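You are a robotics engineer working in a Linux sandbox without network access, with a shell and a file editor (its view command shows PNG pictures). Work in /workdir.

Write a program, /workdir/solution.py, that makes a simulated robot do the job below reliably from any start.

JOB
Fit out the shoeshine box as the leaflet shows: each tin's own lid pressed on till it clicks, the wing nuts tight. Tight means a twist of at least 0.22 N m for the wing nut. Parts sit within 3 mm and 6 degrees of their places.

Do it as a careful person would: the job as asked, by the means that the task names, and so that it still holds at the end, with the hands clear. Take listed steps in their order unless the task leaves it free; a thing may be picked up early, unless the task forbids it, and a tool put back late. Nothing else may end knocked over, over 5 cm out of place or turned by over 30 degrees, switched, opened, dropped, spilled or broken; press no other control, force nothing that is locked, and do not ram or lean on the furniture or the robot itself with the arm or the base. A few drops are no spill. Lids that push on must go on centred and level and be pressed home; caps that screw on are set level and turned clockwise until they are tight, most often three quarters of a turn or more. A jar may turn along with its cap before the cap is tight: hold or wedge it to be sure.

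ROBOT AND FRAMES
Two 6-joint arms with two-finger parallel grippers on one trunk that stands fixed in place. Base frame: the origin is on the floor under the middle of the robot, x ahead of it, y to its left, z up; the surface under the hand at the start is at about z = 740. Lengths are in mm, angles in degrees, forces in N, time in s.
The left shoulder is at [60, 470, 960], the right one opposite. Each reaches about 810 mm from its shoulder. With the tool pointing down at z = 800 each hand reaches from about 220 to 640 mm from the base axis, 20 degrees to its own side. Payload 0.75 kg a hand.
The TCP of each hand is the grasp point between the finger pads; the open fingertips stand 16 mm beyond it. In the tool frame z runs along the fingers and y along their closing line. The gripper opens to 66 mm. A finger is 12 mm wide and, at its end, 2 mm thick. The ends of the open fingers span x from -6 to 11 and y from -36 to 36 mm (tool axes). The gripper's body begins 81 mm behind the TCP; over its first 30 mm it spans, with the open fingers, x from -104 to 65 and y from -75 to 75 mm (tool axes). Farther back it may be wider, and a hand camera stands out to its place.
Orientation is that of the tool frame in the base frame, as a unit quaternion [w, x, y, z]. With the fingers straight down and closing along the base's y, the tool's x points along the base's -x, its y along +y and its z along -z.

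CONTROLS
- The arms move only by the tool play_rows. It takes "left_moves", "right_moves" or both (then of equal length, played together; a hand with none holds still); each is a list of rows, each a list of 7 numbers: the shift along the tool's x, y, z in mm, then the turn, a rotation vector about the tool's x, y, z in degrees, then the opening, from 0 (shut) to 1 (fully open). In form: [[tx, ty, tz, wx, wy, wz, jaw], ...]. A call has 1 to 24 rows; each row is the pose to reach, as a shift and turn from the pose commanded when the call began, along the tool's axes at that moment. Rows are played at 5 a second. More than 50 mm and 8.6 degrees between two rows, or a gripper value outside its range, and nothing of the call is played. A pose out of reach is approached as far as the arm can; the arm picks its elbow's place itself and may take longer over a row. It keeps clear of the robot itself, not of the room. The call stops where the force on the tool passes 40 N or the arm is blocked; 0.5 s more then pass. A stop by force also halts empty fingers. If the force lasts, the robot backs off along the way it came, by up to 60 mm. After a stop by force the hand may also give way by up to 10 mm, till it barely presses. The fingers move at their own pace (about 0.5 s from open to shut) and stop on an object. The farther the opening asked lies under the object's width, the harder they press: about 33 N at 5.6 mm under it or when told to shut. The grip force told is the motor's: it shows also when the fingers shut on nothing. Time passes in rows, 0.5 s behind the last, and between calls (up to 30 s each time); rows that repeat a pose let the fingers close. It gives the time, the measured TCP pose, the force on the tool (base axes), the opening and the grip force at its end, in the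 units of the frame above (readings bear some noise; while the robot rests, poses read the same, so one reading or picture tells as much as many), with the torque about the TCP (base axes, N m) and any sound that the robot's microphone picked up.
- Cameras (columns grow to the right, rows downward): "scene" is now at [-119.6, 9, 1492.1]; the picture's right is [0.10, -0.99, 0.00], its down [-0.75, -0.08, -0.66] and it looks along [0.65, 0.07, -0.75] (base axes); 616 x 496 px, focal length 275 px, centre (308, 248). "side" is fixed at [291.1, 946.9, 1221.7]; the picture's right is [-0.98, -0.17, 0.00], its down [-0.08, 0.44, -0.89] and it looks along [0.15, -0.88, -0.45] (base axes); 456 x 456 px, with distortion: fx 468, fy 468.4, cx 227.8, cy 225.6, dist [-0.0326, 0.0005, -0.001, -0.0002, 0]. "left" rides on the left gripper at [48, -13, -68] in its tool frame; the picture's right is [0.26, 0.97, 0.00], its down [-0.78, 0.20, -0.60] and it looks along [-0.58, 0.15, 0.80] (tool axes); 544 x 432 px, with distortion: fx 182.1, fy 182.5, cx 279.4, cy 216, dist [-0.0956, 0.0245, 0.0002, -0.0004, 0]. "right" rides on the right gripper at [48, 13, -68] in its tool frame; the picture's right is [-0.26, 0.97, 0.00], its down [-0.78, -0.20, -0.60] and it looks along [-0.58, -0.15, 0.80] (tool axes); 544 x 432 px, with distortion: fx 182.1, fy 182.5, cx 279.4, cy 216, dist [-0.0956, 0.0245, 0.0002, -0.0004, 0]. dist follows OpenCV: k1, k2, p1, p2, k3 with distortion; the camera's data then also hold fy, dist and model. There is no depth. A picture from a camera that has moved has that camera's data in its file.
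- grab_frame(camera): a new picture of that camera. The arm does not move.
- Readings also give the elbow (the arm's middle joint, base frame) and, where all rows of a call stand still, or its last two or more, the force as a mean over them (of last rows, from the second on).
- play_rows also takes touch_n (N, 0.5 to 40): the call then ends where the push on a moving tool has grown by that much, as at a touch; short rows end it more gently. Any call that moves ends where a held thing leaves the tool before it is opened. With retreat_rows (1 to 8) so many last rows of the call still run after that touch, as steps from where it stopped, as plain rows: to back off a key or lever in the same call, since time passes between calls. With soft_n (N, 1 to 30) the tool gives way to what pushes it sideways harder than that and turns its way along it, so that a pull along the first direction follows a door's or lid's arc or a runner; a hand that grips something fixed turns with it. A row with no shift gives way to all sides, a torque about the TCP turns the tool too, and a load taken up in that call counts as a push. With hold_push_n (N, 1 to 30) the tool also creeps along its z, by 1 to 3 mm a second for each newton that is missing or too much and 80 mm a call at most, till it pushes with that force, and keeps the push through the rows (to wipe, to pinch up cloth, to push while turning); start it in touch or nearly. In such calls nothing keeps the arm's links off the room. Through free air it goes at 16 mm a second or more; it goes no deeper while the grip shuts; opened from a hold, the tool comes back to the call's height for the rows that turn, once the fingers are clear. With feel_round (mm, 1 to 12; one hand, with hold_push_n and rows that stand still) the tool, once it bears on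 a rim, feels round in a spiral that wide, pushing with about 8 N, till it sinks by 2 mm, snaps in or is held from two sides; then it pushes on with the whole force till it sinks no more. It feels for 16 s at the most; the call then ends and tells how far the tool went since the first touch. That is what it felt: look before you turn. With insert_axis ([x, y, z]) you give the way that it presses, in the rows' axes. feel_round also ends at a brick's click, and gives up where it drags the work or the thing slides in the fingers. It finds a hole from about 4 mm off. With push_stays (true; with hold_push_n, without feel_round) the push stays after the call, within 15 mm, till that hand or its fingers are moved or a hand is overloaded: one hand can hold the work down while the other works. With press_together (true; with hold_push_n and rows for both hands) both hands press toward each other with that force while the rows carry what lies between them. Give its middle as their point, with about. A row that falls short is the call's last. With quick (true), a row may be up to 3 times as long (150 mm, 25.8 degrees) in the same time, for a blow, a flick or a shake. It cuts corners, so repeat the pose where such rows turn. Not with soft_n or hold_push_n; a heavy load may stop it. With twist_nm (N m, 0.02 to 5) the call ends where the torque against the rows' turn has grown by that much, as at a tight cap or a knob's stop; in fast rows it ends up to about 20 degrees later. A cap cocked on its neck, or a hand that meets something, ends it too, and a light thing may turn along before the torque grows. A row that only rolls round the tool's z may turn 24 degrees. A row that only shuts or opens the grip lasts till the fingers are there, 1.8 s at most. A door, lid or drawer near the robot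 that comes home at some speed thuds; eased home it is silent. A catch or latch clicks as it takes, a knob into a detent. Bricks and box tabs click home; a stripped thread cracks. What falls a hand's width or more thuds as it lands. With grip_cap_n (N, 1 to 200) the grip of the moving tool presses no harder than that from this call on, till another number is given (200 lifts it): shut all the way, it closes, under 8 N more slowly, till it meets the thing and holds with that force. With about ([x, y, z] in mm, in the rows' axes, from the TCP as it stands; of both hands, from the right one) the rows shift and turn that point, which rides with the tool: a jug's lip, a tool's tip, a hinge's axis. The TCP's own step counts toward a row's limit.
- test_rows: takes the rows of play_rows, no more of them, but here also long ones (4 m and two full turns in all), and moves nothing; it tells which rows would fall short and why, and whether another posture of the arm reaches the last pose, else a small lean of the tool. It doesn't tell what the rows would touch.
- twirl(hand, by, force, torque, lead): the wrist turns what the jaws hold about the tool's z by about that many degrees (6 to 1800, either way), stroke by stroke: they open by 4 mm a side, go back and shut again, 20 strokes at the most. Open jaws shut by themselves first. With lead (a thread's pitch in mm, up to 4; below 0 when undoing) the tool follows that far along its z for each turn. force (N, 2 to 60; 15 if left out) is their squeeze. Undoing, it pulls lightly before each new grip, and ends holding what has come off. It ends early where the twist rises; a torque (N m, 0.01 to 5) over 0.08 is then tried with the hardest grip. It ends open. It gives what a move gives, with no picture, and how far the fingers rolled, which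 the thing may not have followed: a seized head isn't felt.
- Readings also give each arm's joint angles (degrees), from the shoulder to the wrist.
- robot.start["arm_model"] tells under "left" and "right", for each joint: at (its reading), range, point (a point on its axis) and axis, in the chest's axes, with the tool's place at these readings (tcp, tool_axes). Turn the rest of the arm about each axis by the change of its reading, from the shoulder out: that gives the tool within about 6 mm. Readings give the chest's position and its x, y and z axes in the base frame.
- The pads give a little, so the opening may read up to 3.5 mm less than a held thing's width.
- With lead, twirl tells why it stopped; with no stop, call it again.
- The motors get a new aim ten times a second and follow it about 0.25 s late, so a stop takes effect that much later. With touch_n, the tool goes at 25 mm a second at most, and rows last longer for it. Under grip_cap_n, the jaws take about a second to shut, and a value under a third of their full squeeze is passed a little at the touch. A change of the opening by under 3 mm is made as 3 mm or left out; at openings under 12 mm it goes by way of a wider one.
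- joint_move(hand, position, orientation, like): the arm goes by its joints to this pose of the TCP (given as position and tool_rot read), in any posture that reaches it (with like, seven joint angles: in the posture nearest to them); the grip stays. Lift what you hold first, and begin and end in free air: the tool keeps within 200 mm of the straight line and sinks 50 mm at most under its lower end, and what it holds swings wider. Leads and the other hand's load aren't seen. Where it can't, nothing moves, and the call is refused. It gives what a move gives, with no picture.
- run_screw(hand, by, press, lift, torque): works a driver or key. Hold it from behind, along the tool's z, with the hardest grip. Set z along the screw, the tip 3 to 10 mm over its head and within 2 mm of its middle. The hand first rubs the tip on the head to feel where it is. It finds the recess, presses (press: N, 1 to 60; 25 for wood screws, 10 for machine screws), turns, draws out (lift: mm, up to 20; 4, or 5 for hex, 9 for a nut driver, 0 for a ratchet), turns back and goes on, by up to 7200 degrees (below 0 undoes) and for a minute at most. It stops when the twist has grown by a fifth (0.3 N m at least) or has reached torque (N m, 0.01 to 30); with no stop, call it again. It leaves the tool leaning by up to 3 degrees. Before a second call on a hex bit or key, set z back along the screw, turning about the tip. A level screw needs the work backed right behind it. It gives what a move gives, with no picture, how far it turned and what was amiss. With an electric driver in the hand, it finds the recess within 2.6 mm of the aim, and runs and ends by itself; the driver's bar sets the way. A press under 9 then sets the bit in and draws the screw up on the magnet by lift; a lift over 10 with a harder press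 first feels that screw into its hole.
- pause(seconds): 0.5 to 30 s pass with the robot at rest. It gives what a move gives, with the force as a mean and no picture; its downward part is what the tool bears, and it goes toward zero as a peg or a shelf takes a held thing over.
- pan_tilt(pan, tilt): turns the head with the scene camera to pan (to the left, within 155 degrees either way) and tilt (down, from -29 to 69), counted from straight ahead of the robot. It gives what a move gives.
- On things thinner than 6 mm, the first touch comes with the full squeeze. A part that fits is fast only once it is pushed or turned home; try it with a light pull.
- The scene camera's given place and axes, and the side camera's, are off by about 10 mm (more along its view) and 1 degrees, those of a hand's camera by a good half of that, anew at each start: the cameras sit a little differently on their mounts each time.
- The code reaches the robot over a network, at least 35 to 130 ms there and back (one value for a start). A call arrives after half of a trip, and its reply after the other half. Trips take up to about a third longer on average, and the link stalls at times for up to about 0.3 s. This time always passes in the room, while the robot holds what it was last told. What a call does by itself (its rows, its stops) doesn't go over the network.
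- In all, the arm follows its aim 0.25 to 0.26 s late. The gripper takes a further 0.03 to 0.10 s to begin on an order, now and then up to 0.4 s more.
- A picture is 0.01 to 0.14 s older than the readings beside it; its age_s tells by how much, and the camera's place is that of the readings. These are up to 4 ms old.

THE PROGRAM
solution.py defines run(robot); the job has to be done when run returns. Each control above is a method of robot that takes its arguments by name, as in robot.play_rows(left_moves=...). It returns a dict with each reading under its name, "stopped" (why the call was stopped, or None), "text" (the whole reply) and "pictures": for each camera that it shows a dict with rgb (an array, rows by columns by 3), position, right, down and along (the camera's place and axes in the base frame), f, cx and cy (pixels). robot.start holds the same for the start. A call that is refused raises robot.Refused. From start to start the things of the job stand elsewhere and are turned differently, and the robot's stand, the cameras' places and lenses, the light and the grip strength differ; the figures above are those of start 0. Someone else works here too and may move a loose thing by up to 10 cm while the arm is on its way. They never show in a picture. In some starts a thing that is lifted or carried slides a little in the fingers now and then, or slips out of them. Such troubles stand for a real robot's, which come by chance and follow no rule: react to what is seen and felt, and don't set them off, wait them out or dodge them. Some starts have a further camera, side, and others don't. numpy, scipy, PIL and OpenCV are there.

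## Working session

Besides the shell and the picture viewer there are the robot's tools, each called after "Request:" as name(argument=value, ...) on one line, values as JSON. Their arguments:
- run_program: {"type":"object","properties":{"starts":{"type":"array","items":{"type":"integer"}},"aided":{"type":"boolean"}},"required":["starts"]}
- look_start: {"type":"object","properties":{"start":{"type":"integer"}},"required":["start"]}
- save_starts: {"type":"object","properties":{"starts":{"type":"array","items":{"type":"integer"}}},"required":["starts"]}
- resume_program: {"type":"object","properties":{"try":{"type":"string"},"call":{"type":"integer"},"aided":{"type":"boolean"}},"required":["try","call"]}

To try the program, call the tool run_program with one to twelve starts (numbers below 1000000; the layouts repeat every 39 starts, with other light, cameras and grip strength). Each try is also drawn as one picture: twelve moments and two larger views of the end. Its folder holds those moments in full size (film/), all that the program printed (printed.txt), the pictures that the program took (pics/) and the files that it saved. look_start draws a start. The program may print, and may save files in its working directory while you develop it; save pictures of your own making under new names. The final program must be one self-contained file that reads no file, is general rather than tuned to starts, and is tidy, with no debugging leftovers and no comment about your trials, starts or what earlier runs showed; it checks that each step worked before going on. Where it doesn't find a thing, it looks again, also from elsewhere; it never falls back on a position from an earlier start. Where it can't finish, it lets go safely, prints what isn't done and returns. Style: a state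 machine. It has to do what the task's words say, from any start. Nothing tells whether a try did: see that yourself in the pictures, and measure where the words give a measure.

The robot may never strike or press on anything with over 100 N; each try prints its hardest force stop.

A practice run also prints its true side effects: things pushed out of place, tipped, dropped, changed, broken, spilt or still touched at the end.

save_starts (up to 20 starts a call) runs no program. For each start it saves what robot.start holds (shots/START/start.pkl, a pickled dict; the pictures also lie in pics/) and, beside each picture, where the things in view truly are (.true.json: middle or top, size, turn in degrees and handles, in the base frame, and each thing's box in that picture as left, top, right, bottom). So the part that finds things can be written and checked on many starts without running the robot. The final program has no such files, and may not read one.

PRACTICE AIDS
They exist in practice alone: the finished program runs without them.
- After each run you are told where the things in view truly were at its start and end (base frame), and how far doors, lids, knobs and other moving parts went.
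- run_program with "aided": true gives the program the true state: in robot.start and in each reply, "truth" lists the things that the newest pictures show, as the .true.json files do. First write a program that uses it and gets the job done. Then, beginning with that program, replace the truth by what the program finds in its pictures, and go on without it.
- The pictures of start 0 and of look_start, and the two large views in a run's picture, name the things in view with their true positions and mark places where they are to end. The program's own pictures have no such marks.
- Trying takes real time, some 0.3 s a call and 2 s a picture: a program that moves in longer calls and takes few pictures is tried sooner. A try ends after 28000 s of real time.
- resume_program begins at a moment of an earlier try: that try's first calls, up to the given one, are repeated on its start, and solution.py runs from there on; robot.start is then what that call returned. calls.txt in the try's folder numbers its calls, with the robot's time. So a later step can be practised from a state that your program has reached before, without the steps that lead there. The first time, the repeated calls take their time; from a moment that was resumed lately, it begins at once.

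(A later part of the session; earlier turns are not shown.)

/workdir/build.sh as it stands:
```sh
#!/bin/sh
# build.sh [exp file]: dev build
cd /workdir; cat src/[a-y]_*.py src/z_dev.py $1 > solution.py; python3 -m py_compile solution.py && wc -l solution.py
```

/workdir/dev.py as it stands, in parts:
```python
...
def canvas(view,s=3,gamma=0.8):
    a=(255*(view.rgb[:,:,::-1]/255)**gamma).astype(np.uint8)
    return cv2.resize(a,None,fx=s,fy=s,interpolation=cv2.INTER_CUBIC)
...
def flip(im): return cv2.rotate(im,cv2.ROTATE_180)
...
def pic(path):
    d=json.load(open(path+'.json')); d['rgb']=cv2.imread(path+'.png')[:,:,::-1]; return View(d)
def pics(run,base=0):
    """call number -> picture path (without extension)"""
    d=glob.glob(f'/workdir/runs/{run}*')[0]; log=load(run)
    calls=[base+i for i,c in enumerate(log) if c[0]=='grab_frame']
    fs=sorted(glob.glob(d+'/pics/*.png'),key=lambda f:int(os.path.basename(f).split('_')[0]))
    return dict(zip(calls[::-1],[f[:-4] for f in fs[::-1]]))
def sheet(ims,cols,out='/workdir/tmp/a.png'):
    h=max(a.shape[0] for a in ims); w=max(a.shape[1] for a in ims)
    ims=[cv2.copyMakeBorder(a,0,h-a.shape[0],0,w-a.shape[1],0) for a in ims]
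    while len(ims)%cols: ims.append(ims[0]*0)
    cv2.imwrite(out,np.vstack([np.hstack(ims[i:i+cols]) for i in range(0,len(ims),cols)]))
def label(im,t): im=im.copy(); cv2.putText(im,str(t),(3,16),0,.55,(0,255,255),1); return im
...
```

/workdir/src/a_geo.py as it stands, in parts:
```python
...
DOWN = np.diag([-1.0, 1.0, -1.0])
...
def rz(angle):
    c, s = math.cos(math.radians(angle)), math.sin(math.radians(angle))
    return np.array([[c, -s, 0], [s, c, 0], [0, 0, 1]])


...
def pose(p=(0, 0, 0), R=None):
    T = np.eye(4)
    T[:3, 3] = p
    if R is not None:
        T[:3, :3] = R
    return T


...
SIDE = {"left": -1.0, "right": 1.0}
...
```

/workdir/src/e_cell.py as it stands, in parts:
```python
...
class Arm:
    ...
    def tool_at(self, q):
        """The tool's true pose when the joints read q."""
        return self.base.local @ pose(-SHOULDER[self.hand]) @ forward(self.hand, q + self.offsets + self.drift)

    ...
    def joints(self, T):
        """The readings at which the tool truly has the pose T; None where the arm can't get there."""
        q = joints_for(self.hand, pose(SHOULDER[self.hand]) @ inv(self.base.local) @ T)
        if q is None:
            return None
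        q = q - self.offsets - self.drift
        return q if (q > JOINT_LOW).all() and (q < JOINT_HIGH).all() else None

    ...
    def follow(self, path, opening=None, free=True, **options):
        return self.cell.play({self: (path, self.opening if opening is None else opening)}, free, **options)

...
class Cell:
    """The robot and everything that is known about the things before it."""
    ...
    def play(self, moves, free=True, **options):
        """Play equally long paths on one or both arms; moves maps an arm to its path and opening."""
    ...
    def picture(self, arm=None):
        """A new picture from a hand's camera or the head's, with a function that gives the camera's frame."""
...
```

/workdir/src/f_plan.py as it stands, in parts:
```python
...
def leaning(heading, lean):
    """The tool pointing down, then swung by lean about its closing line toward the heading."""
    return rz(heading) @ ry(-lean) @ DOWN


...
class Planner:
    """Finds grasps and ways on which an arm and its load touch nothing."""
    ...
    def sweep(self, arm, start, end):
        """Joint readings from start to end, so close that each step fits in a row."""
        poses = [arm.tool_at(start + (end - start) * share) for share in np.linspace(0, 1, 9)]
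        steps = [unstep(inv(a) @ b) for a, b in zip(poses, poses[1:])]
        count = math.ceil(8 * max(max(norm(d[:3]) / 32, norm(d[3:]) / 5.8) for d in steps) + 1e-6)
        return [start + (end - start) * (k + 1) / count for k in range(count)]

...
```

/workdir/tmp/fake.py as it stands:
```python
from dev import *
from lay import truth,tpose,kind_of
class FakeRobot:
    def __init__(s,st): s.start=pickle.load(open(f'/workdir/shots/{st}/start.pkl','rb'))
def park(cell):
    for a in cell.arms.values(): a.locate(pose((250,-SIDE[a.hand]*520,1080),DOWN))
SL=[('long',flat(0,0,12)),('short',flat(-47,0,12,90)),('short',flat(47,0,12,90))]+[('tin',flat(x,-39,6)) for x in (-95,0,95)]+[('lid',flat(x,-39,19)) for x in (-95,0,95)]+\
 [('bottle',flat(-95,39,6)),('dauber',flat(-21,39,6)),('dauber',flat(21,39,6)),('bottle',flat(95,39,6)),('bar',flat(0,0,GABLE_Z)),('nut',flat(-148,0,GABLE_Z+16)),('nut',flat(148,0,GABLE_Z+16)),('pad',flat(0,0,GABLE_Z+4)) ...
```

View /workdir/tmp/a.png

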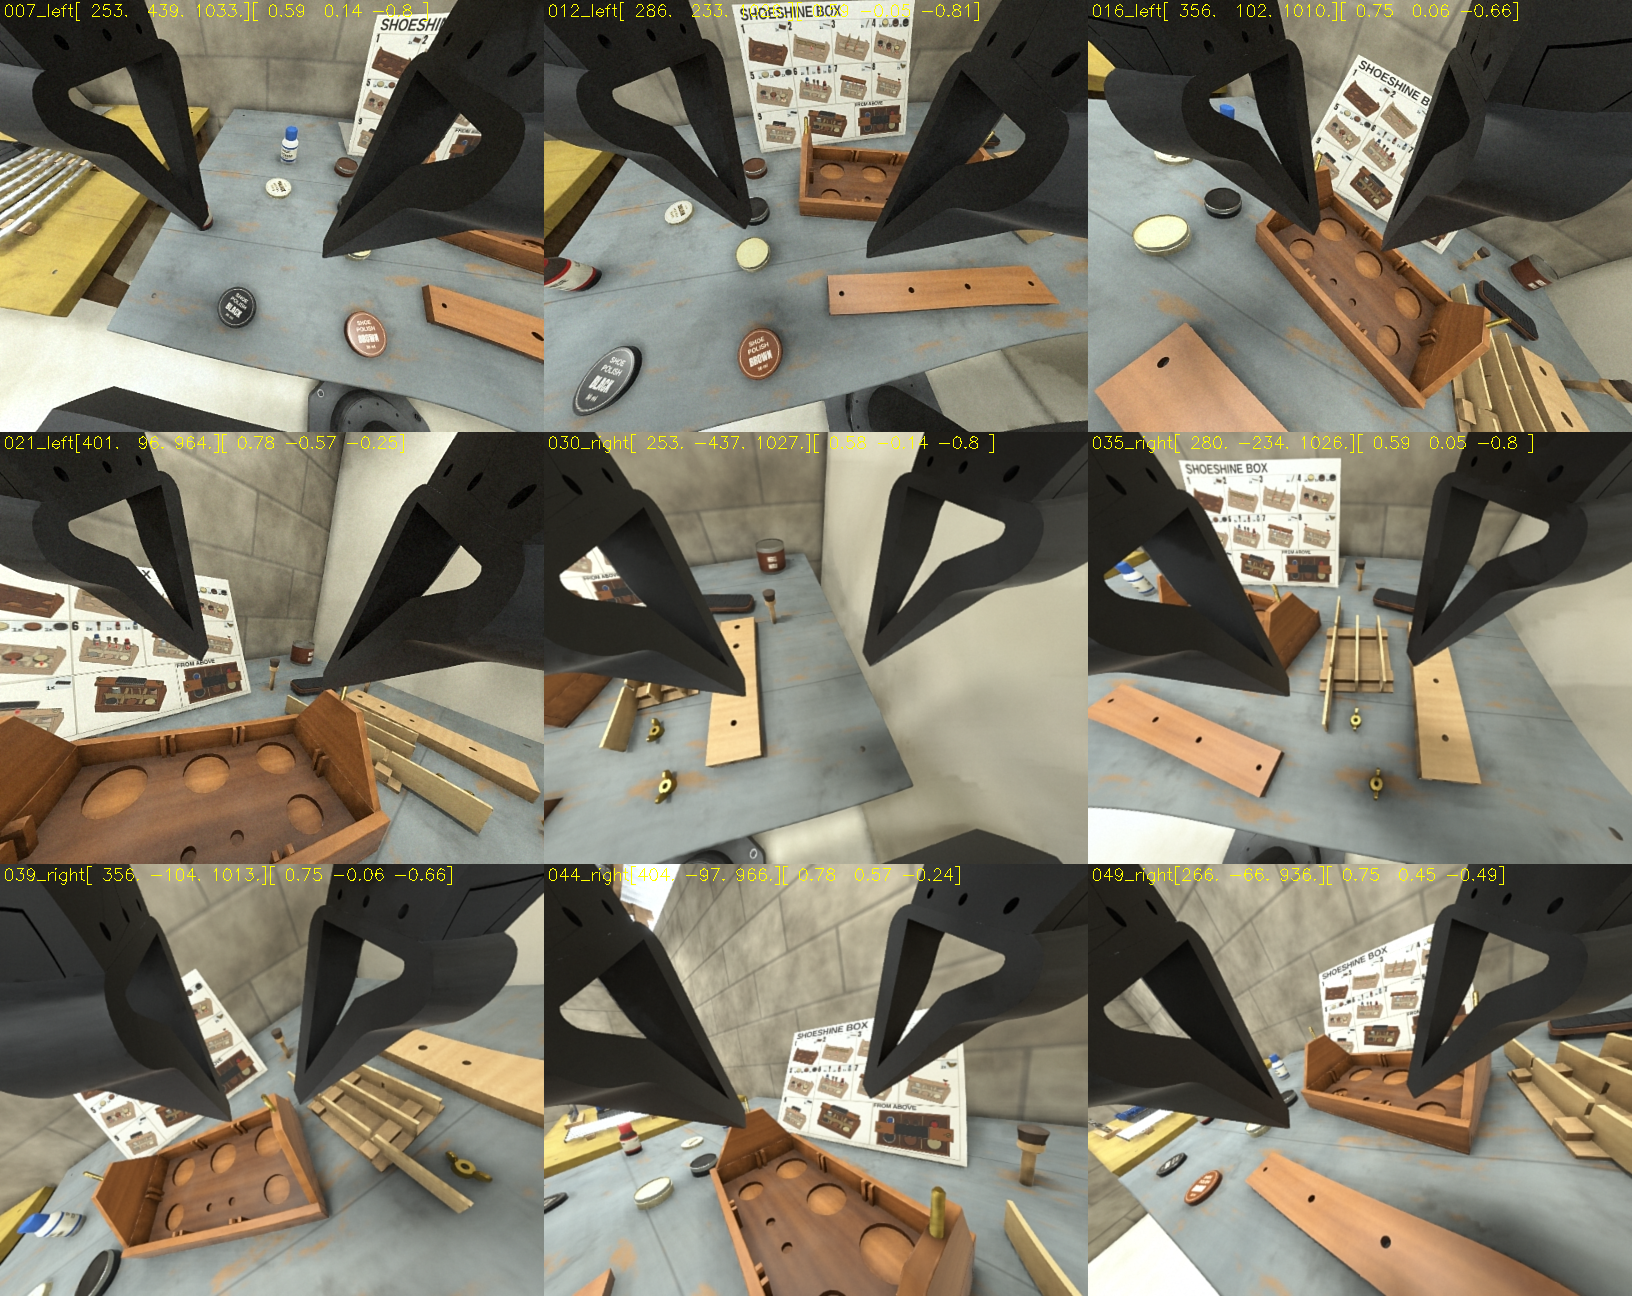

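```bash
cd /workdir
cat > exp/e15.py <<'E'
SURVEY=(((330,440,1000),-5,15,0),((470,370,1000),-10,30,0),((420,170,1000),-40,25,35),((330,90,960),-55,12,-15))
def main(robot):
    cell=Cell(robot); P=Planner(cell)
    parks={a:P.sweep(a,a.q,a.joints(pose((250,-SIDE[a.hand]*520,1080),DOWN))) for a in cell.arms.values()}
    n=max(map(len,parks.values()))
    cell.play({a:(p+p[-1:]*(n-len(p)),66) for a,p in parks.items()})
    robot.pan_tilt(pan=0,tilt=48); cell.picture()
    for a in cell.arms.values():
        s=-SIDE[a.hand]
        for p,az,lean,roll in SURVEY:
            a.follow(P.sweep(a,a.q,a.joints(pose((p[0],s*p[1],p[2]),leaning(s*az,lean)@rz(-s*roll)))))
            cell.picture(a)
        a.follow(P.sweep(a,a.q,parks[a][-1]))
E
./build.sh exp/e15.py && ./py - <<'E'
from fake import *
exec(open('exp/e15.py').read())
cell=Cell(FakeRobot(0)); park(cell); P=Planner(cell)
for a in cell.arms.values():
    s=-SIDE[a.hand]; q0=a.q
    for p,az,lean,roll in SURVEY+(((250,520,1080),0,0,0),):
        q=a.joints(pose((p[0],s*p[1],p[2]),leaning(s*az,lean)@rz(-s*roll))); path=P.sweep(a,q0,q); q0=q
        print(q,len(path),min(a.tool_at(k)[2,3] for k in path),max(a.tool_at(k)[0,3] for k in path))
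E
```

```text
1304 solution.pyTraceback (most recent call last):
  File "<stdin>", line 1, in <module>
ModuleNotFoundError: No module named 'fake'
```

```bash
cd /workdir && sed -i 's#PYTHONPATH=/workdir:#PYTHONPATH=/workdir:/workdir/tmp:#' py && ./py - <<'E'
from fake import *
exec(open('exp/e15.py').read())
cell=Cell(FakeRobot(0)); park(cell); P=Planner(cell)
for a in cell.arms.values():
    s=-SIDE[a.hand]; q0=a.q
    for p,az,lean,roll in SURVEY+(((250,520,1080),0,0,0),):
        q=a.joints(pose((p[0],s*p[1],p[2]),leaning(s*az,lean)@rz(-s*roll))); path=P.sweep(a,q0,q); q0=q
        print(q,len(path),min(a.tool_at(k)[2,3] for k in path),max(a.tool_at(k)[0,3] for k in path))
E
```

```text
[  6.66 -25.05 127.39  -0.48  62.67   1.82] 5 999.9999999999998 330.0
[ 14.85  -4.38 111.98  -3.59  42.54   6.85] 5 999.9999999999998 470.0
[39.76  6.4  97.19  0.13 51.41 34.71] 7 999.9999999999998 469.220032996254
[ 54.57  15.01  90.26   0.1   62.73 -15.47] 12 960.0 413.48439776802627
[-14.74 -30.69 114.7   -0.    95.99 -14.74] 20 970.1318536449801 386.8326604314342
[  6.66 -25.05 127.39  -0.48  62.67   1.82] 5 999.9999999999998 330.0
[ 14.85  -4.38 111.98  -3.59  42.54   6.85] 5 999.9999999999998 470.0
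[39.76  6.4  97.19  0.13 51.41 34.71] 7 999.9999999999998 469.220032996254
[ 54.57  15.01  90.26   0.1   62.73 -15.47] 12 960.0 413.48439776802627
[-14.74 -30.69 114.7    0.    95.99 -14.74] 20 970.1318536449801 386.8326604314342
```

Request:
run_program(starts=[81,84,89,90,91,93,96,98,99,100,101,103], aided=true)

```text
start 81: the program ran to its end; ended at 31 s after 21 calls; force stops 0; side effects: none; picture: runs/026_start81/film.png
truly, at the start (base frame, mm): shoeshine box middle [477.0, 56.0, 815.0], turned -97.0 degrees; long divider middle [471.0, -162.0, 764.0], turned 1.0 degrees; short divider middle [472.0, -204.0, 764.0], turned 1.0 degrees; short divider middle [472.0, -246.0, 764.0], turned 1.0 degrees; small black polish tin middle [412.0, 482.0, 751.0], turned -41.0 degrees; small brown polish tin middle [495.0, 534.0, 751.0], turned -3.0 degrees; small neutral polish tin middle [405.0, 305.0, 751.0], turned -76.0 degrees; blue-capped bottle middle [501.0, 375.0, 784.0], turned -117.0 degrees; red-capped bottle middle [643.0, 111.0, 784.0], turned -2.0 degrees; round dauber middle [619.0, -82.0, 782.0], turned 12.0 degrees; round dauber middle [618.0, -215.0, 782.0], turned 109.0 degrees; footrest bar middle [288.0, 101.0, 748.0], turned -82.0 degrees; rubber-topped foot pad middle [371.0, -400.0, 758.0], turned 124.0 degrees; black tin lid middle [312.0, 597.0, 745.0], turned 175.0 degrees; brown tin lid middle [560.0, 275.0, 745.0], turned -154.0 degrees; neutral tin lid middle [311.0, 410.0, 745.0], turned -83.0 degrees
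truly, at the end (base frame, mm): shoeshine box middle [477.0, 56.0, 815.0], turned -97.0 degrees; long divider middle [471.0, -162.0, 764.0], turned 1.0 degrees; short divider middle [472.0, -204.0, 764.0], turned 1.0 degrees; short divider middle [472.0, -246.0, 764.0], turned 1.0 degrees; small black polish tin middle [412.0, 482.0, 751.0], turned -41.0 degrees; small brown polish tin middle [495.0, 534.0, 751.0], turned -3.0 degrees; small neutral polish tin middle [405.0, 305.0, 751.0], turned -76.0 degrees; blue-capped bottle middle [501.0, 375.0, 784.0], turned -117.0 degrees; red-capped bottle middle [643.0, 111.0, 784.0], turned -2.0 degrees; round dauber middle [619.0, -82.0, 782.0], turned 12.0 degrees; round dauber middle [618.0, -215.0, 782.0], turned 109.0 degrees; footrest bar middle [288.0, 101.0, 748.0], turned -82.0 degrees; rubber-topped foot pad middle [371.0, -400.0, 758.0], turned 124.0 degrees; black tin lid middle [312.0, 597.0, 745.0], turned 175.0 degrees; brown tin lid middle [560.0, 275.0, 745.0], turned -154.0 degrees; neutral tin lid middle [311.0, 410.0, 745.0], turned -83.0 degrees
calls 22 real 17 cpu 0

start 84: the program ran to its end; ended at 34 s after 21 calls; force stops 0; side effects: none; picture: runs/026_start84/film.png
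truly, at the start (base frame, mm): shoeshine box middle [470.0, -17.0, 815.0], turned 90.0 degrees; long divider middle [468.0, -256.0, 764.0], turned -1.0 degrees; short divider middle [467.0, -298.0, 764.0], turned -1.0 degrees; short divider middle [466.0, -340.0, 764.0], turned -1.0 degrees; small black polish tin middle [314.0, 478.0, 751.0], turned 54.0 degrees; small brown polish tin middle [611.0, 187.0, 751.0], turned -53.0 degrees; small neutral polish tin middle [642.0, 354.0, 751.0], turned 74.0 degrees; blue-capped bottle middle [503.0, 261.0, 784.0], turned -129.0 degrees; red-capped bottle middle [620.0, -70.0, 784.0], turned -121.0 degrees; round dauber middle [677.0, -336.0, 782.0], turned -153.0 degrees; round dauber middle [269.0, -387.0, 782.0], turned 145.0 degrees; footrest bar middle [277.0, -80.0, 748.0], turned -89.0 degrees; rubber-topped foot pad middle [622.0, -538.0, 756.0], turned -49.0 degrees; black tin lid middle [421.0, 322.0, 745.0], turned -156.0 degrees; brown tin lid middle [270.0, 220.0, 745.0], turned -75.0 degrees; neutral tin lid middle [361.0, 200.0, 745.0], turned 63.0 degrees
truly, at the end (base frame, mm): shoeshine box middle [470.0, -17.0, 815.0], turned 90.0 degrees; long divider middle [468.0, -256.0, 764.0], turned -1.0 degrees; short divider middle [467.0, -298.0, 764.0], turned -1.0 degrees; short divider middle [466.0, -340.0, 764.0], turned -1.0 degrees; small black polish tin middle [314.0, 478.0, 751.0], turned 54.0 degrees; small brown polish tin middle [611.0, 187.0, 751.0], turned -53.0 degrees; small neutral polish tin middle [642.0, 354.0, 751.0], turned 74.0 degrees; blue-capped bottle middle [503.0, 261.0, 784.0], turned -129.0 degrees; red-capped bottle middle [620.0, -70.0, 784.0], turned -121.0 degrees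; round dauber middle [677.0, -336.0, 782.0], turned -153.0 degrees; round dauber middle [269.0, -387.0, 782.0], turned 145.0 degrees; footrest bar middle [277.0, -80.0, 748.0], turned -89.0 degrees; rubber-topped foot pad middle [622.0, -538.0, 756.0], turned -49.0 degrees; black tin lid middle [421.0, 322.0, 745.0], turned -156.0 degrees; brown tin lid middle [270.0, 220.0, 745.0], turned -75.0 degrees; neutral tin lid middle [361.0, 200.0, 745.0], turned 63.0 degrees
calls 22 real 18 cpu 0

start 89: the program ran to its end; ended at 33 s after 21 calls; force stops 0; side effects: none; picture: runs/026_start89/film.png
truly, at the start (base frame, mm): shoeshine box middle [523.0, 55.0, 815.0], turned -96.0 degrees; long divider middle [461.0, -152.0, 764.0], turned -3.0 degrees; short divider middle [459.0, -194.0, 764.0], turned -3.0 degrees; short divider middle [456.0, -236.0, 764.0], turned -3.0 degrees; small black polish tin middle [457.0, 390.0, 751.0], turned -120.0 degrees; small brown polish tin middle [319.0, 474.0, 751.0], turned 88.0 degrees; small neutral polish tin middle [430.0, 274.0, 751.0], turned -84.0 degrees; blue-capped bottle middle [608.0, 269.0, 784.0], turned 132.0 degrees; red-capped bottle middle [499.0, 304.0, 784.0], turned 98.0 degrees; round dauber middle [596.0, -246.0, 782.0], turned -56.0 degrees; round dauber middle [488.0, -412.0, 782.0], turned 0.0 degrees; footrest bar middle [301.0, 227.0, 748.0], turned 103.0 degrees; rubber-topped foot pad middle [383.0, -411.0, 756.0], turned 50.0 degrees; black tin lid middle [504.0, 562.0, 745.0], turned 89.0 degrees; brown tin lid middle [611.0, 354.0, 745.0], turned 32.0 degrees; neutral tin lid middle [659.0, 483.0, 745.0], turned 110.0 degrees
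truly, at the end (base frame, mm): shoeshine box middle [523.0, 55.0, 815.0], turned -96.0 degrees; long divider middle [461.0, -152.0, 764.0], turned -3.0 degrees; short divider middle [459.0, -194.0, 764.0], turned -3.0 degrees; short divider middle [456.0, -236.0, 764.0], turned -3.0 degrees; small black polish tin middle [457.0, 390.0, 751.0], turned -120.0 degrees; small brown polish tin middle [319.0, 474.0, 751.0], turned 88.0 degrees; small neutral polish tin middle [430.0, 274.0, 751.0], turned -84.0 degrees; blue-capped bottle middle [608.0, 269.0, 784.0], turned 132.0 degrees; red-capped bottle middle [499.0, 304.0, 784.0], turned 98.0 degrees; round dauber middle [596.0, -246.0, 782.0], turned -56.0 degrees; round dauber middle [488.0, -412.0, 782.0], turned 0.0 degrees; footrest bar middle [301.0, 227.0, 748.0], turned 103.0 degrees; rubber-topped foot pad middle [383.0, -411.0, 756.0], turned 50.0 degrees; black tin lid middle [504.0, 562.0, 745.0], turned 89.0 degrees; brown tin lid middle [611.0, 354.0, 745.0], turned 32.0 degrees; neutral tin lid middle [659.0, 483.0, 745.0], turned 110.0 degrees
calls 22 real 19 cpu 0

start 90: the program ran to its end; ended at 32 s after 21 calls; force stops 0; side effects: none; picture: runs/026_start90/film.png
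truly, at the start (base frame, mm): shoeshine box middle [571.0, -12.0, 815.0], turned -138.0 degrees; long divider middle [505.0, -220.0, 764.0], turned 0.0 degrees; short divider middle [505.0, -262.0, 764.0], turned 0.0 degrees; short divider middle [505.0, -304.0, 764.0], turned 0.0 degrees; small black polish tin middle [474.0, 236.0, 751.0], turned 25.0 degrees; small brown polish tin middle [524.0, 406.0, 751.0], turned -19.0 degrees; small neutral polish tin middle [586.0, 236.0, 751.0], turned 82.0 degrees; blue-capped bottle middle [743.0, 349.0, 784.0], turned -64.0 degrees; red-capped bottle middle [658.0, 287.0, 784.0], turned 66.0 degrees; round dauber middle [740.0, -294.0, 782.0], turned -169.0 degrees; round dauber middle [623.0, -495.0, 782.0], turned -111.0 degrees; footrest bar middle [355.0, 0.0, 748.0], turned -90.0 degrees; rubber-topped foot pad middle [454.0, -403.0, 760.0], turned -1.0 degrees; black tin lid middle [352.0, 422.0, 745.0], turned -158.0 degrees; brown tin lid middle [370.0, 234.0, 745.0], turned 62.0 degrees; neutral tin lid middle [347.0, 326.0, 745.0], turned -100.0 degrees
truly, at the end (base frame, mm): shoeshine box middle [571.0, -12.0, 815.0], turned -138.0 degrees; long divider middle [505.0, -220.0, 764.0], turned 0.0 degrees; short divider middle [505.0, -262.0, 764.0], turned 0.0 degrees; short divider middle [505.0, -304.0, 764.0], turned 0.0 degrees; small black polish tin middle [474.0, 236.0, 751.0], turned 25.0 degrees; small brown polish tin middle [524.0, 406.0, 751.0], turned -19.0 degrees; small neutral polish tin middle [586.0, 236.0, 751.0], turned 82.0 degrees; blue-capped bottle middle [743.0, 349.0, 784.0], turned -64.0 degrees; red-capped bottle middle [658.0, 287.0, 784.0], turned 66.0 degrees; round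 dauber middle [740.0, -294.0, 782.0], turned -169.0 degrees; round dauber middle [623.0, -495.0, 782.0], turned -111.0 degrees; footrest bar middle [355.0, 0.0, 748.0], turned -90.0 degrees; rubber-topped foot pad middle [454.0, -403.0, 760.0], turned -1.0 degrees; black tin lid middle [352.0, 422.0, 745.0], turned -158.0 degrees; brown tin lid middle [370.0, 234.0, 745.0], turned 62.0 degrees; neutral tin lid middle [347.0, 326.0, 745.0], turned -100.0 degrees
calls 22 real 18 cpu 0

start 91: the program ran to its end; ended at 33 s after 21 calls; force stops 0; side effects: none; picture: runs/026_start91/film.png
truly, at the start (base frame, mm): shoeshine box middle [567.0, -14.0, 815.0], turned -94.0 degrees; long divider middle [533.0, -218.0, 764.0], turned 2.0 degrees; short divider middle [535.0, -260.0, 764.0], turned 2.0 degrees; short divider middle [536.0, -302.0, 764.0], turned 2.0 degrees; small black polish tin middle [505.0, 238.0, 751.0], turned -125.0 degrees; small brown polish tin middle [614.0, 279.0, 751.0], turned -63.0 degrees; small neutral polish tin middle [449.0, 339.0, 751.0], turned 87.0 degrees; blue-capped bottle middle [775.0, 288.0, 784.0], turned 7.0 degrees; red-capped bottle middle [542.0, 369.0, 784.0], turned -64.0 degrees; round dauber middle [523.0, -504.0, 782.0], turned -9.0 degrees; round dauber middle [710.0, -358.0, 782.0], turned -48.0 degrees; footrest bar middle [345.0, 5.0, 748.0], turned -95.0 degrees; rubber-topped foot pad middle [345.0, -328.0, 753.0], turned 70.0 degrees; black tin lid middle [368.0, 389.0, 745.0], turned 99.0 degrees; brown tin lid middle [362.0, 267.0, 745.0], turned 105.0 degrees; neutral tin lid middle [590.0, 474.0, 745.0], turned 82.0 degrees
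truly, at the end (base frame, mm): shoeshine box middle [567.0, -14.0, 815.0], turned -94.0 degrees; long divider middle [533.0, -218.0, 764.0], turned 2.0 degrees; short divider middle [535.0, -260.0, 764.0], turned 2.0 degrees; short divider middle [536.0, -302.0, 764.0], turned 2.0 degrees; small black polish tin middle [505.0, 238.0, 751.0], turned -125.0 degrees; small brown polish tin middle [614.0, 279.0, 751.0], turned -63.0 degrees; small neutral polish tin middle [449.0, 339.0, 751.0], turned 87.0 degrees; blue-capped bottle middle [775.0, 288.0, 784.0], turned 7.0 degrees; red-capped bottle middle [542.0, 369.0, 784.0], turned -64.0 degrees; round dauber middle [523.0, -504.0, 782.0], turned -9.0 degrees; round dauber middle [710.0, -358.0, 782.0], turned -48.0 degrees; footrest bar middle [345.0, 5.0, 748.0], turned -95.0 degrees; rubber-topped foot pad middle [345.0, -328.0, 753.0], turned 70.0 degrees; black tin lid middle [368.0, 389.0, 745.0], turned 99.0 degrees; brown tin lid middle [362.0, 267.0, 745.0], turned 105.0 degrees; neutral tin lid middle [590.0, 474.0, 745.0], turned 82.0 degrees
calls 22 real 19 cpu 0

start 93: the program ran to its end; ended at 32 s after 21 calls; force stops 0; side effects: none; picture: runs/026_start93/film.png
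truly, at the start (base frame, mm): shoeshine box middle [610.0, 72.0, 815.0], turned -91.0 degrees; long divider middle [552.0, -159.0, 764.0], turned 9.0 degrees; short divider middle [558.0, -201.0, 764.0], turned 9.0 degrees; short divider middle [565.0, -242.0, 764.0], turned 9.0 degrees; small black polish tin middle [408.0, 287.0, 751.0], turned 92.0 degrees; small brown polish tin middle [430.0, 375.0, 751.0], turned -116.0 degrees; small neutral polish tin middle [417.0, -23.0, 751.0], turned -20.0 degrees; blue-capped bottle middle [611.0, 371.0, 784.0], turned 57.0 degrees; red-capped bottle middle [324.0, 403.0, 784.0], turned 94.0 degrees; round dauber middle [345.0, -282.0, 782.0], turned 167.0 degrees; round dauber middle [721.0, -280.0, 782.0], turned 93.0 degrees; footrest bar middle [297.0, 81.0, 748.0], turned -91.0 degrees; rubber-topped foot pad middle [458.0, -436.0, 753.0], turned 9.0 degrees; black tin lid middle [314.0, 519.0, 745.0], turned 151.0 degrees; brown tin lid middle [373.0, 172.0, 745.0], turned 88.0 degrees; neutral tin lid middle [525.0, 443.0, 745.0], turned 26.0 degrees
truly, at the end (base frame, mm): shoeshine box middle [610.0, 72.0, 815.0], turned -91.0 degrees; long divider middle [552.0, -159.0, 764.0], turned 9.0 degrees; short divider middle [558.0, -201.0, 764.0], turned 9.0 degrees; short divider middle [565.0, -242.0, 764.0], turned 9.0 degrees; small black polish tin middle [408.0, 287.0, 751.0], turned 92.0 degrees; small brown polish tin middle [430.0, 375.0, 751.0], turned -116.0 degrees; small neutral polish tin middle [417.0, -23.0, 751.0], turned -20.0 degrees; blue-capped bottle middle [611.0, 371.0, 784.0], turned 57.0 degrees; red-capped bottle middle [324.0, 403.0, 784.0], turned 94.0 degrees; round dauber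 middle [345.0, -282.0, 782.0], turned 167.0 degrees; round dauber middle [721.0, -280.0, 782.0], turned 93.0 degrees; footrest bar middle [297.0, 81.0, 748.0], turned -91.0 degrees; rubber-topped foot pad middle [458.0, -436.0, 753.0], turned 9.0 degrees; black tin lid middle [314.0, 519.0, 745.0], turned 151.0 degrees; brown tin lid middle [373.0, 172.0, 745.0], turned 88.0 degrees; neutral tin lid middle [525.0, 443.0, 745.0], turned 26.0 degrees
calls 22 real 17 cpu 0

start 96: the program ran to its end; ended at 31 s after 21 calls; force stops 0; side effects: none; picture: runs/026_start96/film.png
truly, at the start (base frame, mm): shoeshine box middle [561.0, -81.0, 815.0], turned -5.0 degrees; long divider middle [462.0, -233.0, 764.0], turned 3.0 degrees; short divider middle [464.0, -275.0, 764.0], turned 3.0 degrees; short divider middle [466.0, -316.0, 764.0], turned 3.0 degrees; small black polish tin middle [587.0, 291.0, 751.0], turned 80.0 degrees; small brown polish tin middle [584.0, 463.0, 751.0], turned 63.0 degrees; small neutral polish tin middle [454.0, 200.0, 751.0], turned 21.0 degrees; blue-capped bottle middle [505.0, 72.0, 784.0], turned -32.0 degrees; red-capped bottle middle [654.0, 181.0, 784.0], turned -20.0 degrees; round dauber middle [706.0, -378.0, 782.0], turned 83.0 degrees; round dauber middle [715.0, -463.0, 782.0], turned 54.0 degrees; footrest bar middle [355.0, 0.0, 748.0], turned -90.0 degrees; rubber-topped foot pad middle [395.0, -461.0, 754.0], turned 165.0 degrees; black tin lid middle [479.0, 317.0, 745.0], turned -40.0 degrees; brown tin lid middle [353.0, 245.0, 745.0], turned -65.0 degrees; neutral tin lid middle [614.0, 79.0, 745.0], turned -8.0 degrees
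truly, at the end (base frame, mm): shoeshine box middle [561.0, -81.0, 815.0], turned -5.0 degrees; long divider middle [462.0, -233.0, 764.0], turned 3.0 degrees; short divider middle [464.0, -275.0, 764.0], turned 3.0 degrees; short divider middle [466.0, -316.0, 764.0], turned 3.0 degrees; small black polish tin middle [587.0, 291.0, 751.0], turned 80.0 degrees; small brown polish tin middle [584.0, 463.0, 751.0], turned 63.0 degrees; small neutral polish tin middle [454.0, 200.0, 751.0], turned 21.0 degrees; blue-capped bottle middle [505.0, 72.0, 784.0], turned -32.0 degrees; red-capped bottle middle [654.0, 181.0, 784.0], turned -20.0 degrees; round dauber middle [706.0, -378.0, 782.0], turned 83.0 degrees; round dauber middle [715.0, -463.0, 782.0], turned 54.0 degrees; footrest bar middle [355.0, 0.0, 748.0], turned -90.0 degrees; rubber-topped foot pad middle [395.0, -461.0, 754.0], turned 165.0 degrees; black tin lid middle [479.0, 317.0, 745.0], turned -40.0 degrees; brown tin lid middle [353.0, 245.0, 745.0], turned -65.0 degrees; neutral tin lid middle [614.0, 79.0, 745.0], turned -8.0 degrees
calls 22 real 18 cpu 0

start 98: the program ran to its end; ended at 34 s after 21 calls; force stops 0; side effects: none; picture: runs/026_start98/film.png
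truly, at the start (base frame, mm): shoeshine box middle [568.0, 119.0, 815.0], turned -171.0 degrees; long divider middle [466.0, -193.0, 764.0], turned -5.0 degrees; short divider middle [463.0, -235.0, 764.0], turned -5.0 degrees; short divider middle [459.0, -277.0, 764.0], turned -5.0 degrees; small black polish tin middle [571.0, 443.0, 751.0], turned 30.0 degrees; small brown polish tin middle [458.0, 423.0, 751.0], turned 51.0 degrees; small neutral polish tin middle [590.0, 342.0, 751.0], turned -156.0 degrees; blue-capped bottle middle [420.0, 558.0, 784.0], turned -96.0 degrees; red-capped bottle middle [688.0, 289.0, 784.0], turned -65.0 degrees; round dauber middle [697.0, -87.0, 782.0], turned 129.0 degrees; round dauber middle [730.0, -404.0, 782.0], turned 48.0 degrees; footrest bar middle [355.0, 50.0, 748.0], turned -90.0 degrees; rubber-topped foot pad middle [579.0, -454.0, 756.0], turned 116.0 degrees; black tin lid middle [324.0, 527.0, 745.0], turned 166.0 degrees; brown tin lid middle [463.0, 300.0, 745.0], turned -83.0 degrees; neutral tin lid middle [351.0, 421.0, 745.0], turned -68.0 degrees
truly, at the end (base frame, mm): shoeshine box middle [568.0, 119.0, 815.0], turned -171.0 degrees; long divider middle [466.0, -193.0, 764.0], turned -5.0 degrees; short divider middle [463.0, -235.0, 764.0], turned -5.0 degrees; short divider middle [459.0, -277.0, 764.0], turned -5.0 degrees; small black polish tin middle [571.0, 443.0, 751.0], turned 30.0 degrees; small brown polish tin middle [458.0, 423.0, 751.0], turned 51.0 degrees; small neutral polish tin middle [590.0, 342.0, 751.0], turned -156.0 degrees; blue-capped bottle middle [420.0, 558.0, 784.0], turned -96.0 degrees; red-capped bottle middle [688.0, 289.0, 784.0], turned -65.0 degrees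; round dauber middle [697.0, -87.0, 782.0], turned 129.0 degrees; round dauber middle [730.0, -404.0, 782.0], turned 48.0 degrees; footrest bar middle [355.0, 50.0, 748.0], turned -90.0 degrees; rubber-topped foot pad middle [579.0, -454.0, 756.0], turned 116.0 degrees; black tin lid middle [324.0, 527.0, 745.0], turned 166.0 degrees; brown tin lid middle [463.0, 300.0, 745.0], turned -83.0 degrees; neutral tin lid middle [351.0, 421.0, 745.0], turned -68.0 degrees
calls 22 real 18 cpu 0

start 99: the program ran to its end; ended at 32 s after 21 calls; force stops 0; side effects: none; picture: runs/026_start99/film.png
truly, at the start (base frame, mm): shoeshine box middle [591.0, 45.0, 815.0], turned -87.0 degrees; long divider middle [505.0, -170.0, 764.0], turned 0.0 degrees; short divider middle [505.0, -212.0, 764.0], turned 0.0 degrees; short divider middle [505.0, -254.0, 764.0], turned 0.0 degrees; small black polish tin middle [395.0, 521.0, 751.0], turned -158.0 degrees; small brown polish tin middle [493.0, 430.0, 751.0], turned 104.0 degrees; small neutral polish tin middle [432.0, 291.0, 751.0], turned 34.0 degrees; blue-capped bottle middle [723.0, 355.0, 784.0], turned 1.0 degrees; red-capped bottle middle [652.0, 281.0, 784.0], turned 163.0 degrees; round dauber middle [314.0, -236.0, 782.0], turned -55.0 degrees; round dauber middle [407.0, 2.0, 782.0], turned -74.0 degrees; footrest bar middle [346.0, 37.0, 748.0], turned -91.0 degrees; rubber-topped foot pad middle [399.0, -441.0, 756.0], turned -137.0 degrees; black tin lid middle [674.0, 443.0, 745.0], turned 0.0 degrees; brown tin lid middle [339.0, 288.0, 745.0], turned -59.0 degrees; neutral tin lid middle [375.0, 424.0, 745.0], turned 126.0 degrees
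truly, at the end (base frame, mm): shoeshine box middle [591.0, 45.0, 815.0], turned -87.0 degrees; long divider middle [505.0, -170.0, 764.0], turned 0.0 degrees; short divider middle [505.0, -212.0, 764.0], turned 0.0 degrees; short divider middle [505.0, -254.0, 764.0], turned 0.0 degrees; small black polish tin middle [395.0, 521.0, 751.0], turned -158.0 degrees; small brown polish tin middle [493.0, 430.0, 751.0], turned 104.0 degrees; small neutral polish tin middle [432.0, 291.0, 751.0], turned 34.0 degrees; blue-capped bottle middle [723.0, 355.0, 784.0], turned 1.0 degrees; red-capped bottle middle [652.0, 281.0, 784.0], turned 163.0 degrees; round dauber middle [314.0, -236.0, 782.0], turned -55.0 degrees; round dauber middle [407.0, 2.0, 782.0], turned -74.0 degrees; footrest bar middle [346.0, 37.0, 748.0], turned -91.0 degrees; rubber-topped foot pad middle [399.0, -441.0, 756.0], turned -137.0 degrees; black tin lid middle [674.0, 443.0, 745.0], turned 0.0 degrees; brown tin lid middle [339.0, 288.0, 745.0], turned -59.0 degrees; neutral tin lid middle [375.0, 424.0, 745.0], turned 126.0 degrees
calls 22 real 18 cpu 0

start 100: the program ran to its end; ended at 32 s after 21 calls; force stops 0; side effects: none; picture: runs/026_start100/film.png
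truly, at the start (base frame, mm): shoeshine box middle [515.0, 28.0, 815.0], turned -88.0 degrees; long divider middle [449.0, -181.0, 764.0], turned -6.0 degrees; short divider middle [444.0, -223.0, 764.0], turned -6.0 degrees; short divider middle [440.0, -264.0, 764.0], turned -6.0 degrees; small black polish tin middle [595.0, 507.0, 751.0], turned -173.0 degrees; small brown polish tin middle [403.0, 467.0, 751.0], turned 130.0 degrees; small neutral polish tin middle [478.0, 252.0, 751.0], turned -4.0 degrees; blue-capped bottle middle [660.0, 142.0, 784.0], turned -139.0 degrees; red-capped bottle middle [597.0, 377.0, 784.0], turned 70.0 degrees; round dauber middle [388.0, -453.0, 782.0], turned -157.0 degrees; round dauber middle [287.0, -266.0, 782.0], turned 116.0 degrees; footrest bar middle [306.0, 102.0, 748.0], turned -89.0 degrees; rubber-topped foot pad middle [668.0, -329.0, 753.0], turned 81.0 degrees; black tin lid middle [296.0, 477.0, 745.0], turned 31.0 degrees; brown tin lid middle [456.0, 361.0, 745.0], turned -93.0 degrees; neutral tin lid middle [287.0, 360.0, 745.0], turned 96.0 degrees
truly, at the end (base frame, mm): shoeshine box middle [515.0, 28.0, 815.0], turned -88.0 degrees; long divider middle [449.0, -181.0, 764.0], turned -6.0 degrees; short divider middle [444.0, -223.0, 764.0], turned -6.0 degrees; short divider middle [440.0, -264.0, 764.0], turned -6.0 degrees; small black polish tin middle [595.0, 507.0, 751.0], turned -173.0 degrees; small brown polish tin middle [403.0, 467.0, 751.0], turned 130.0 degrees; small neutral polish tin middle [478.0, 252.0, 751.0], turned -4.0 degrees; blue-capped bottle middle [660.0, 142.0, 784.0], turned -139.0 degrees; red-capped bottle middle [597.0, 377.0, 784.0], turned 70.0 degrees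; round dauber middle [388.0, -453.0, 782.0], turned -157.0 degrees; round dauber middle [287.0, -266.0, 782.0], turned 116.0 degrees; footrest bar middle [306.0, 102.0, 748.0], turned -89.0 degrees; rubber-topped foot pad middle [668.0, -329.0, 753.0], turned 81.0 degrees; black tin lid middle [296.0, 477.0, 745.0], turned 31.0 degrees; brown tin lid middle [456.0, 361.0, 745.0], turned -93.0 degrees; neutral tin lid middle [287.0, 360.0, 745.0], turned 96.0 degrees
calls 22 real 18 cpu 0

start 101: the program ran to its end; ended at 32 s after 21 calls; force stops 0; side effects: none; picture: runs/026_start101/film.png
truly, at the start (base frame, mm): shoeshine box middle [578.0, 71.0, 815.0], turned 77.0 degrees; long divider middle [472.0, -189.0, 764.0], turned -7.0 degrees; short divider middle [467.0, -230.0, 764.0], turned -7.0 degrees; short divider middle [462.0, -272.0, 764.0], turned -7.0 degrees; small black polish tin middle [578.0, 410.0, 751.0], turned 11.0 degrees; small brown polish tin middle [448.0, 483.0, 751.0], turned -29.0 degrees; small neutral polish tin middle [302.0, 374.0, 751.0], turned -16.0 degrees; blue-capped bottle middle [402.0, 384.0, 784.0], turned 76.0 degrees; red-capped bottle middle [472.0, 391.0, 784.0], turned 79.0 degrees; round dauber middle [595.0, -134.0, 782.0], turned -146.0 degrees; round dauber middle [650.0, -208.0, 782.0], turned 152.0 degrees; footrest bar middle [311.0, 25.0, 748.0], turned -97.0 degrees; rubber-topped foot pad middle [404.0, -391.0, 760.0], turned -5.0 degrees; black tin lid middle [564.0, 303.0, 745.0], turned -155.0 degrees; brown tin lid middle [451.0, 582.0, 745.0], turned 124.0 degrees; neutral tin lid middle [320.0, 256.0, 745.0], turned 105.0 degrees
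truly, at the end (base frame, mm): shoeshine box middle [578.0, 71.0, 815.0], turned 77.0 degrees; long divider middle [472.0, -189.0, 764.0], turned -7.0 degrees; short divider middle [467.0, -230.0, 764.0], turned -7.0 degrees; short divider middle [462.0, -272.0, 764.0], turned -7.0 degrees; small black polish tin middle [578.0, 410.0, 751.0], turned 11.0 degrees; small brown polish tin middle [448.0, 483.0, 751.0], turned -29.0 degrees; small neutral polish tin middle [302.0, 374.0, 751.0], turned -16.0 degrees; blue-capped bottle middle [402.0, 384.0, 784.0], turned 76.0 degrees; red-capped bottle middle [472.0, 391.0, 784.0], turned 79.0 degrees; round dauber middle [595.0, -134.0, 782.0], turned -146.0 degrees; round dauber middle [650.0, -208.0, 782.0], turned 152.0 degrees; footrest bar middle [311.0, 25.0, 748.0], turned -97.0 degrees; rubber-topped foot pad middle [404.0, -391.0, 760.0], turned -5.0 degrees; black tin lid middle [564.0, 303.0, 745.0], turned -155.0 degrees; brown tin lid middle [451.0, 582.0, 745.0], turned 124.0 degrees; neutral tin lid middle [320.0, 256.0, 745.0], turned 105.0 degrees
calls 22 real 17 cpu 0

start 103: the program ran to its end; ended at 32 s after 21 calls; force stops 0; side effects: none; picture: runs/026_start103/film.png
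truly, at the start (base frame, mm): shoeshine box middle [562.0, -10.0, 815.0], turned 108.0 degrees; long divider middle [505.0, -220.0, 764.0], turned 0.0 degrees; short divider middle [505.0, -262.0, 764.0], turned 0.0 degrees; short divider middle [505.0, -304.0, 764.0], turned 0.0 degrees; small black polish tin middle [570.0, 380.0, 751.0], turned -69.0 degrees; small brown polish tin middle [472.0, 343.0, 751.0], turned -139.0 degrees; small neutral polish tin middle [440.0, 228.0, 751.0], turned -110.0 degrees; blue-capped bottle middle [544.0, 208.0, 784.0], turned 63.0 degrees; red-capped bottle middle [687.0, 356.0, 784.0], turned -90.0 degrees; round dauber middle [549.0, -495.0, 782.0], turned -120.0 degrees; round dauber middle [688.0, -298.0, 782.0], turned 128.0 degrees; footrest bar middle [324.0, -17.0, 748.0], turned -88.0 degrees; rubber-topped foot pad middle [448.0, -382.0, 760.0], turned 0.0 degrees; black tin lid middle [402.0, 495.0, 745.0], turned 122.0 degrees; brown tin lid middle [330.0, 212.0, 745.0], turned 168.0 degrees; neutral tin lid middle [355.0, 353.0, 745.0], turned -67.0 degrees
truly, at the end (base frame, mm): shoeshine box middle [562.0, -10.0, 815.0], turned 108.0 degrees; long divider middle [505.0, -220.0, 764.0], turned 0.0 degrees; short divider middle [505.0, -262.0, 764.0], turned 0.0 degrees; short divider middle [505.0, -304.0, 764.0], turned 0.0 degrees; small black polish tin middle [570.0, 380.0, 751.0], turned -69.0 degrees; small brown polish tin middle [472.0, 343.0, 751.0], turned -139.0 degrees; small neutral polish tin middle [440.0, 228.0, 751.0], turned -110.0 degrees; blue-capped bottle middle [544.0, 208.0, 784.0], turned 63.0 degrees; red-capped bottle middle [687.0, 356.0, 784.0], turned -90.0 degrees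; round dauber middle [549.0, -495.0, 782.0], turned -120.0 degrees; round dauber middle [688.0, -298.0, 782.0], turned 128.0 degrees; footrest bar middle [324.0, -17.0, 748.0], turned -88.0 degrees; rubber-topped foot pad middle [448.0, -382.0, 760.0], turned 0.0 degrees; black tin lid middle [402.0, 495.0, 745.0], turned 122.0 degrees; brown tin lid middle [330.0, 212.0, 745.0], turned 168.0 degrees; neutral tin lid middle [355.0, 353.0, 745.0], turned -67.0 degrees
calls 22 real 18 cpu 0
```

```bash
cd /workdir && ls runs/026_start81/pics | grep png | tr '\n' ' '; ./py - <<'E'
from dev import *
P=pics('026_start81'); print(P)
ims=[]
for n,p in sorted(P.items()):
    v=pic(p); c=canvas(v,1,1.0); ims.append(label(c[40:472,36:580] if 'scene' in p else flip(c),n))
sheet(ims,3)
E
```

```text
000_left.png 000_right.png 000_scene.png 000_side.png 004_scene.png 006_left.png 008_left.png 011_left.png 013_left.png 017_right.png 019_right.png 022_right.png 024_right.png {20: '/workdir/runs/026_start81/pics/024_right', 18: '/workdir/runs/026_start81/pics/022_right', 16: '/workdir/runs/026_start81/pics/019_right', 14: '/workdir/runs/026_start81/pics/017_right', 11: '/workdir/runs/026_start81/pics/013_left', 9: '/workdir/runs/026_start81/pics/011_left', 7: '/workdir/runs/026_start81/pics/008_left', 5: '/workdir/runs/026_start81/pics/006_left', 3: '/workdir/runs/026_start81/pics/004_scene'}
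```

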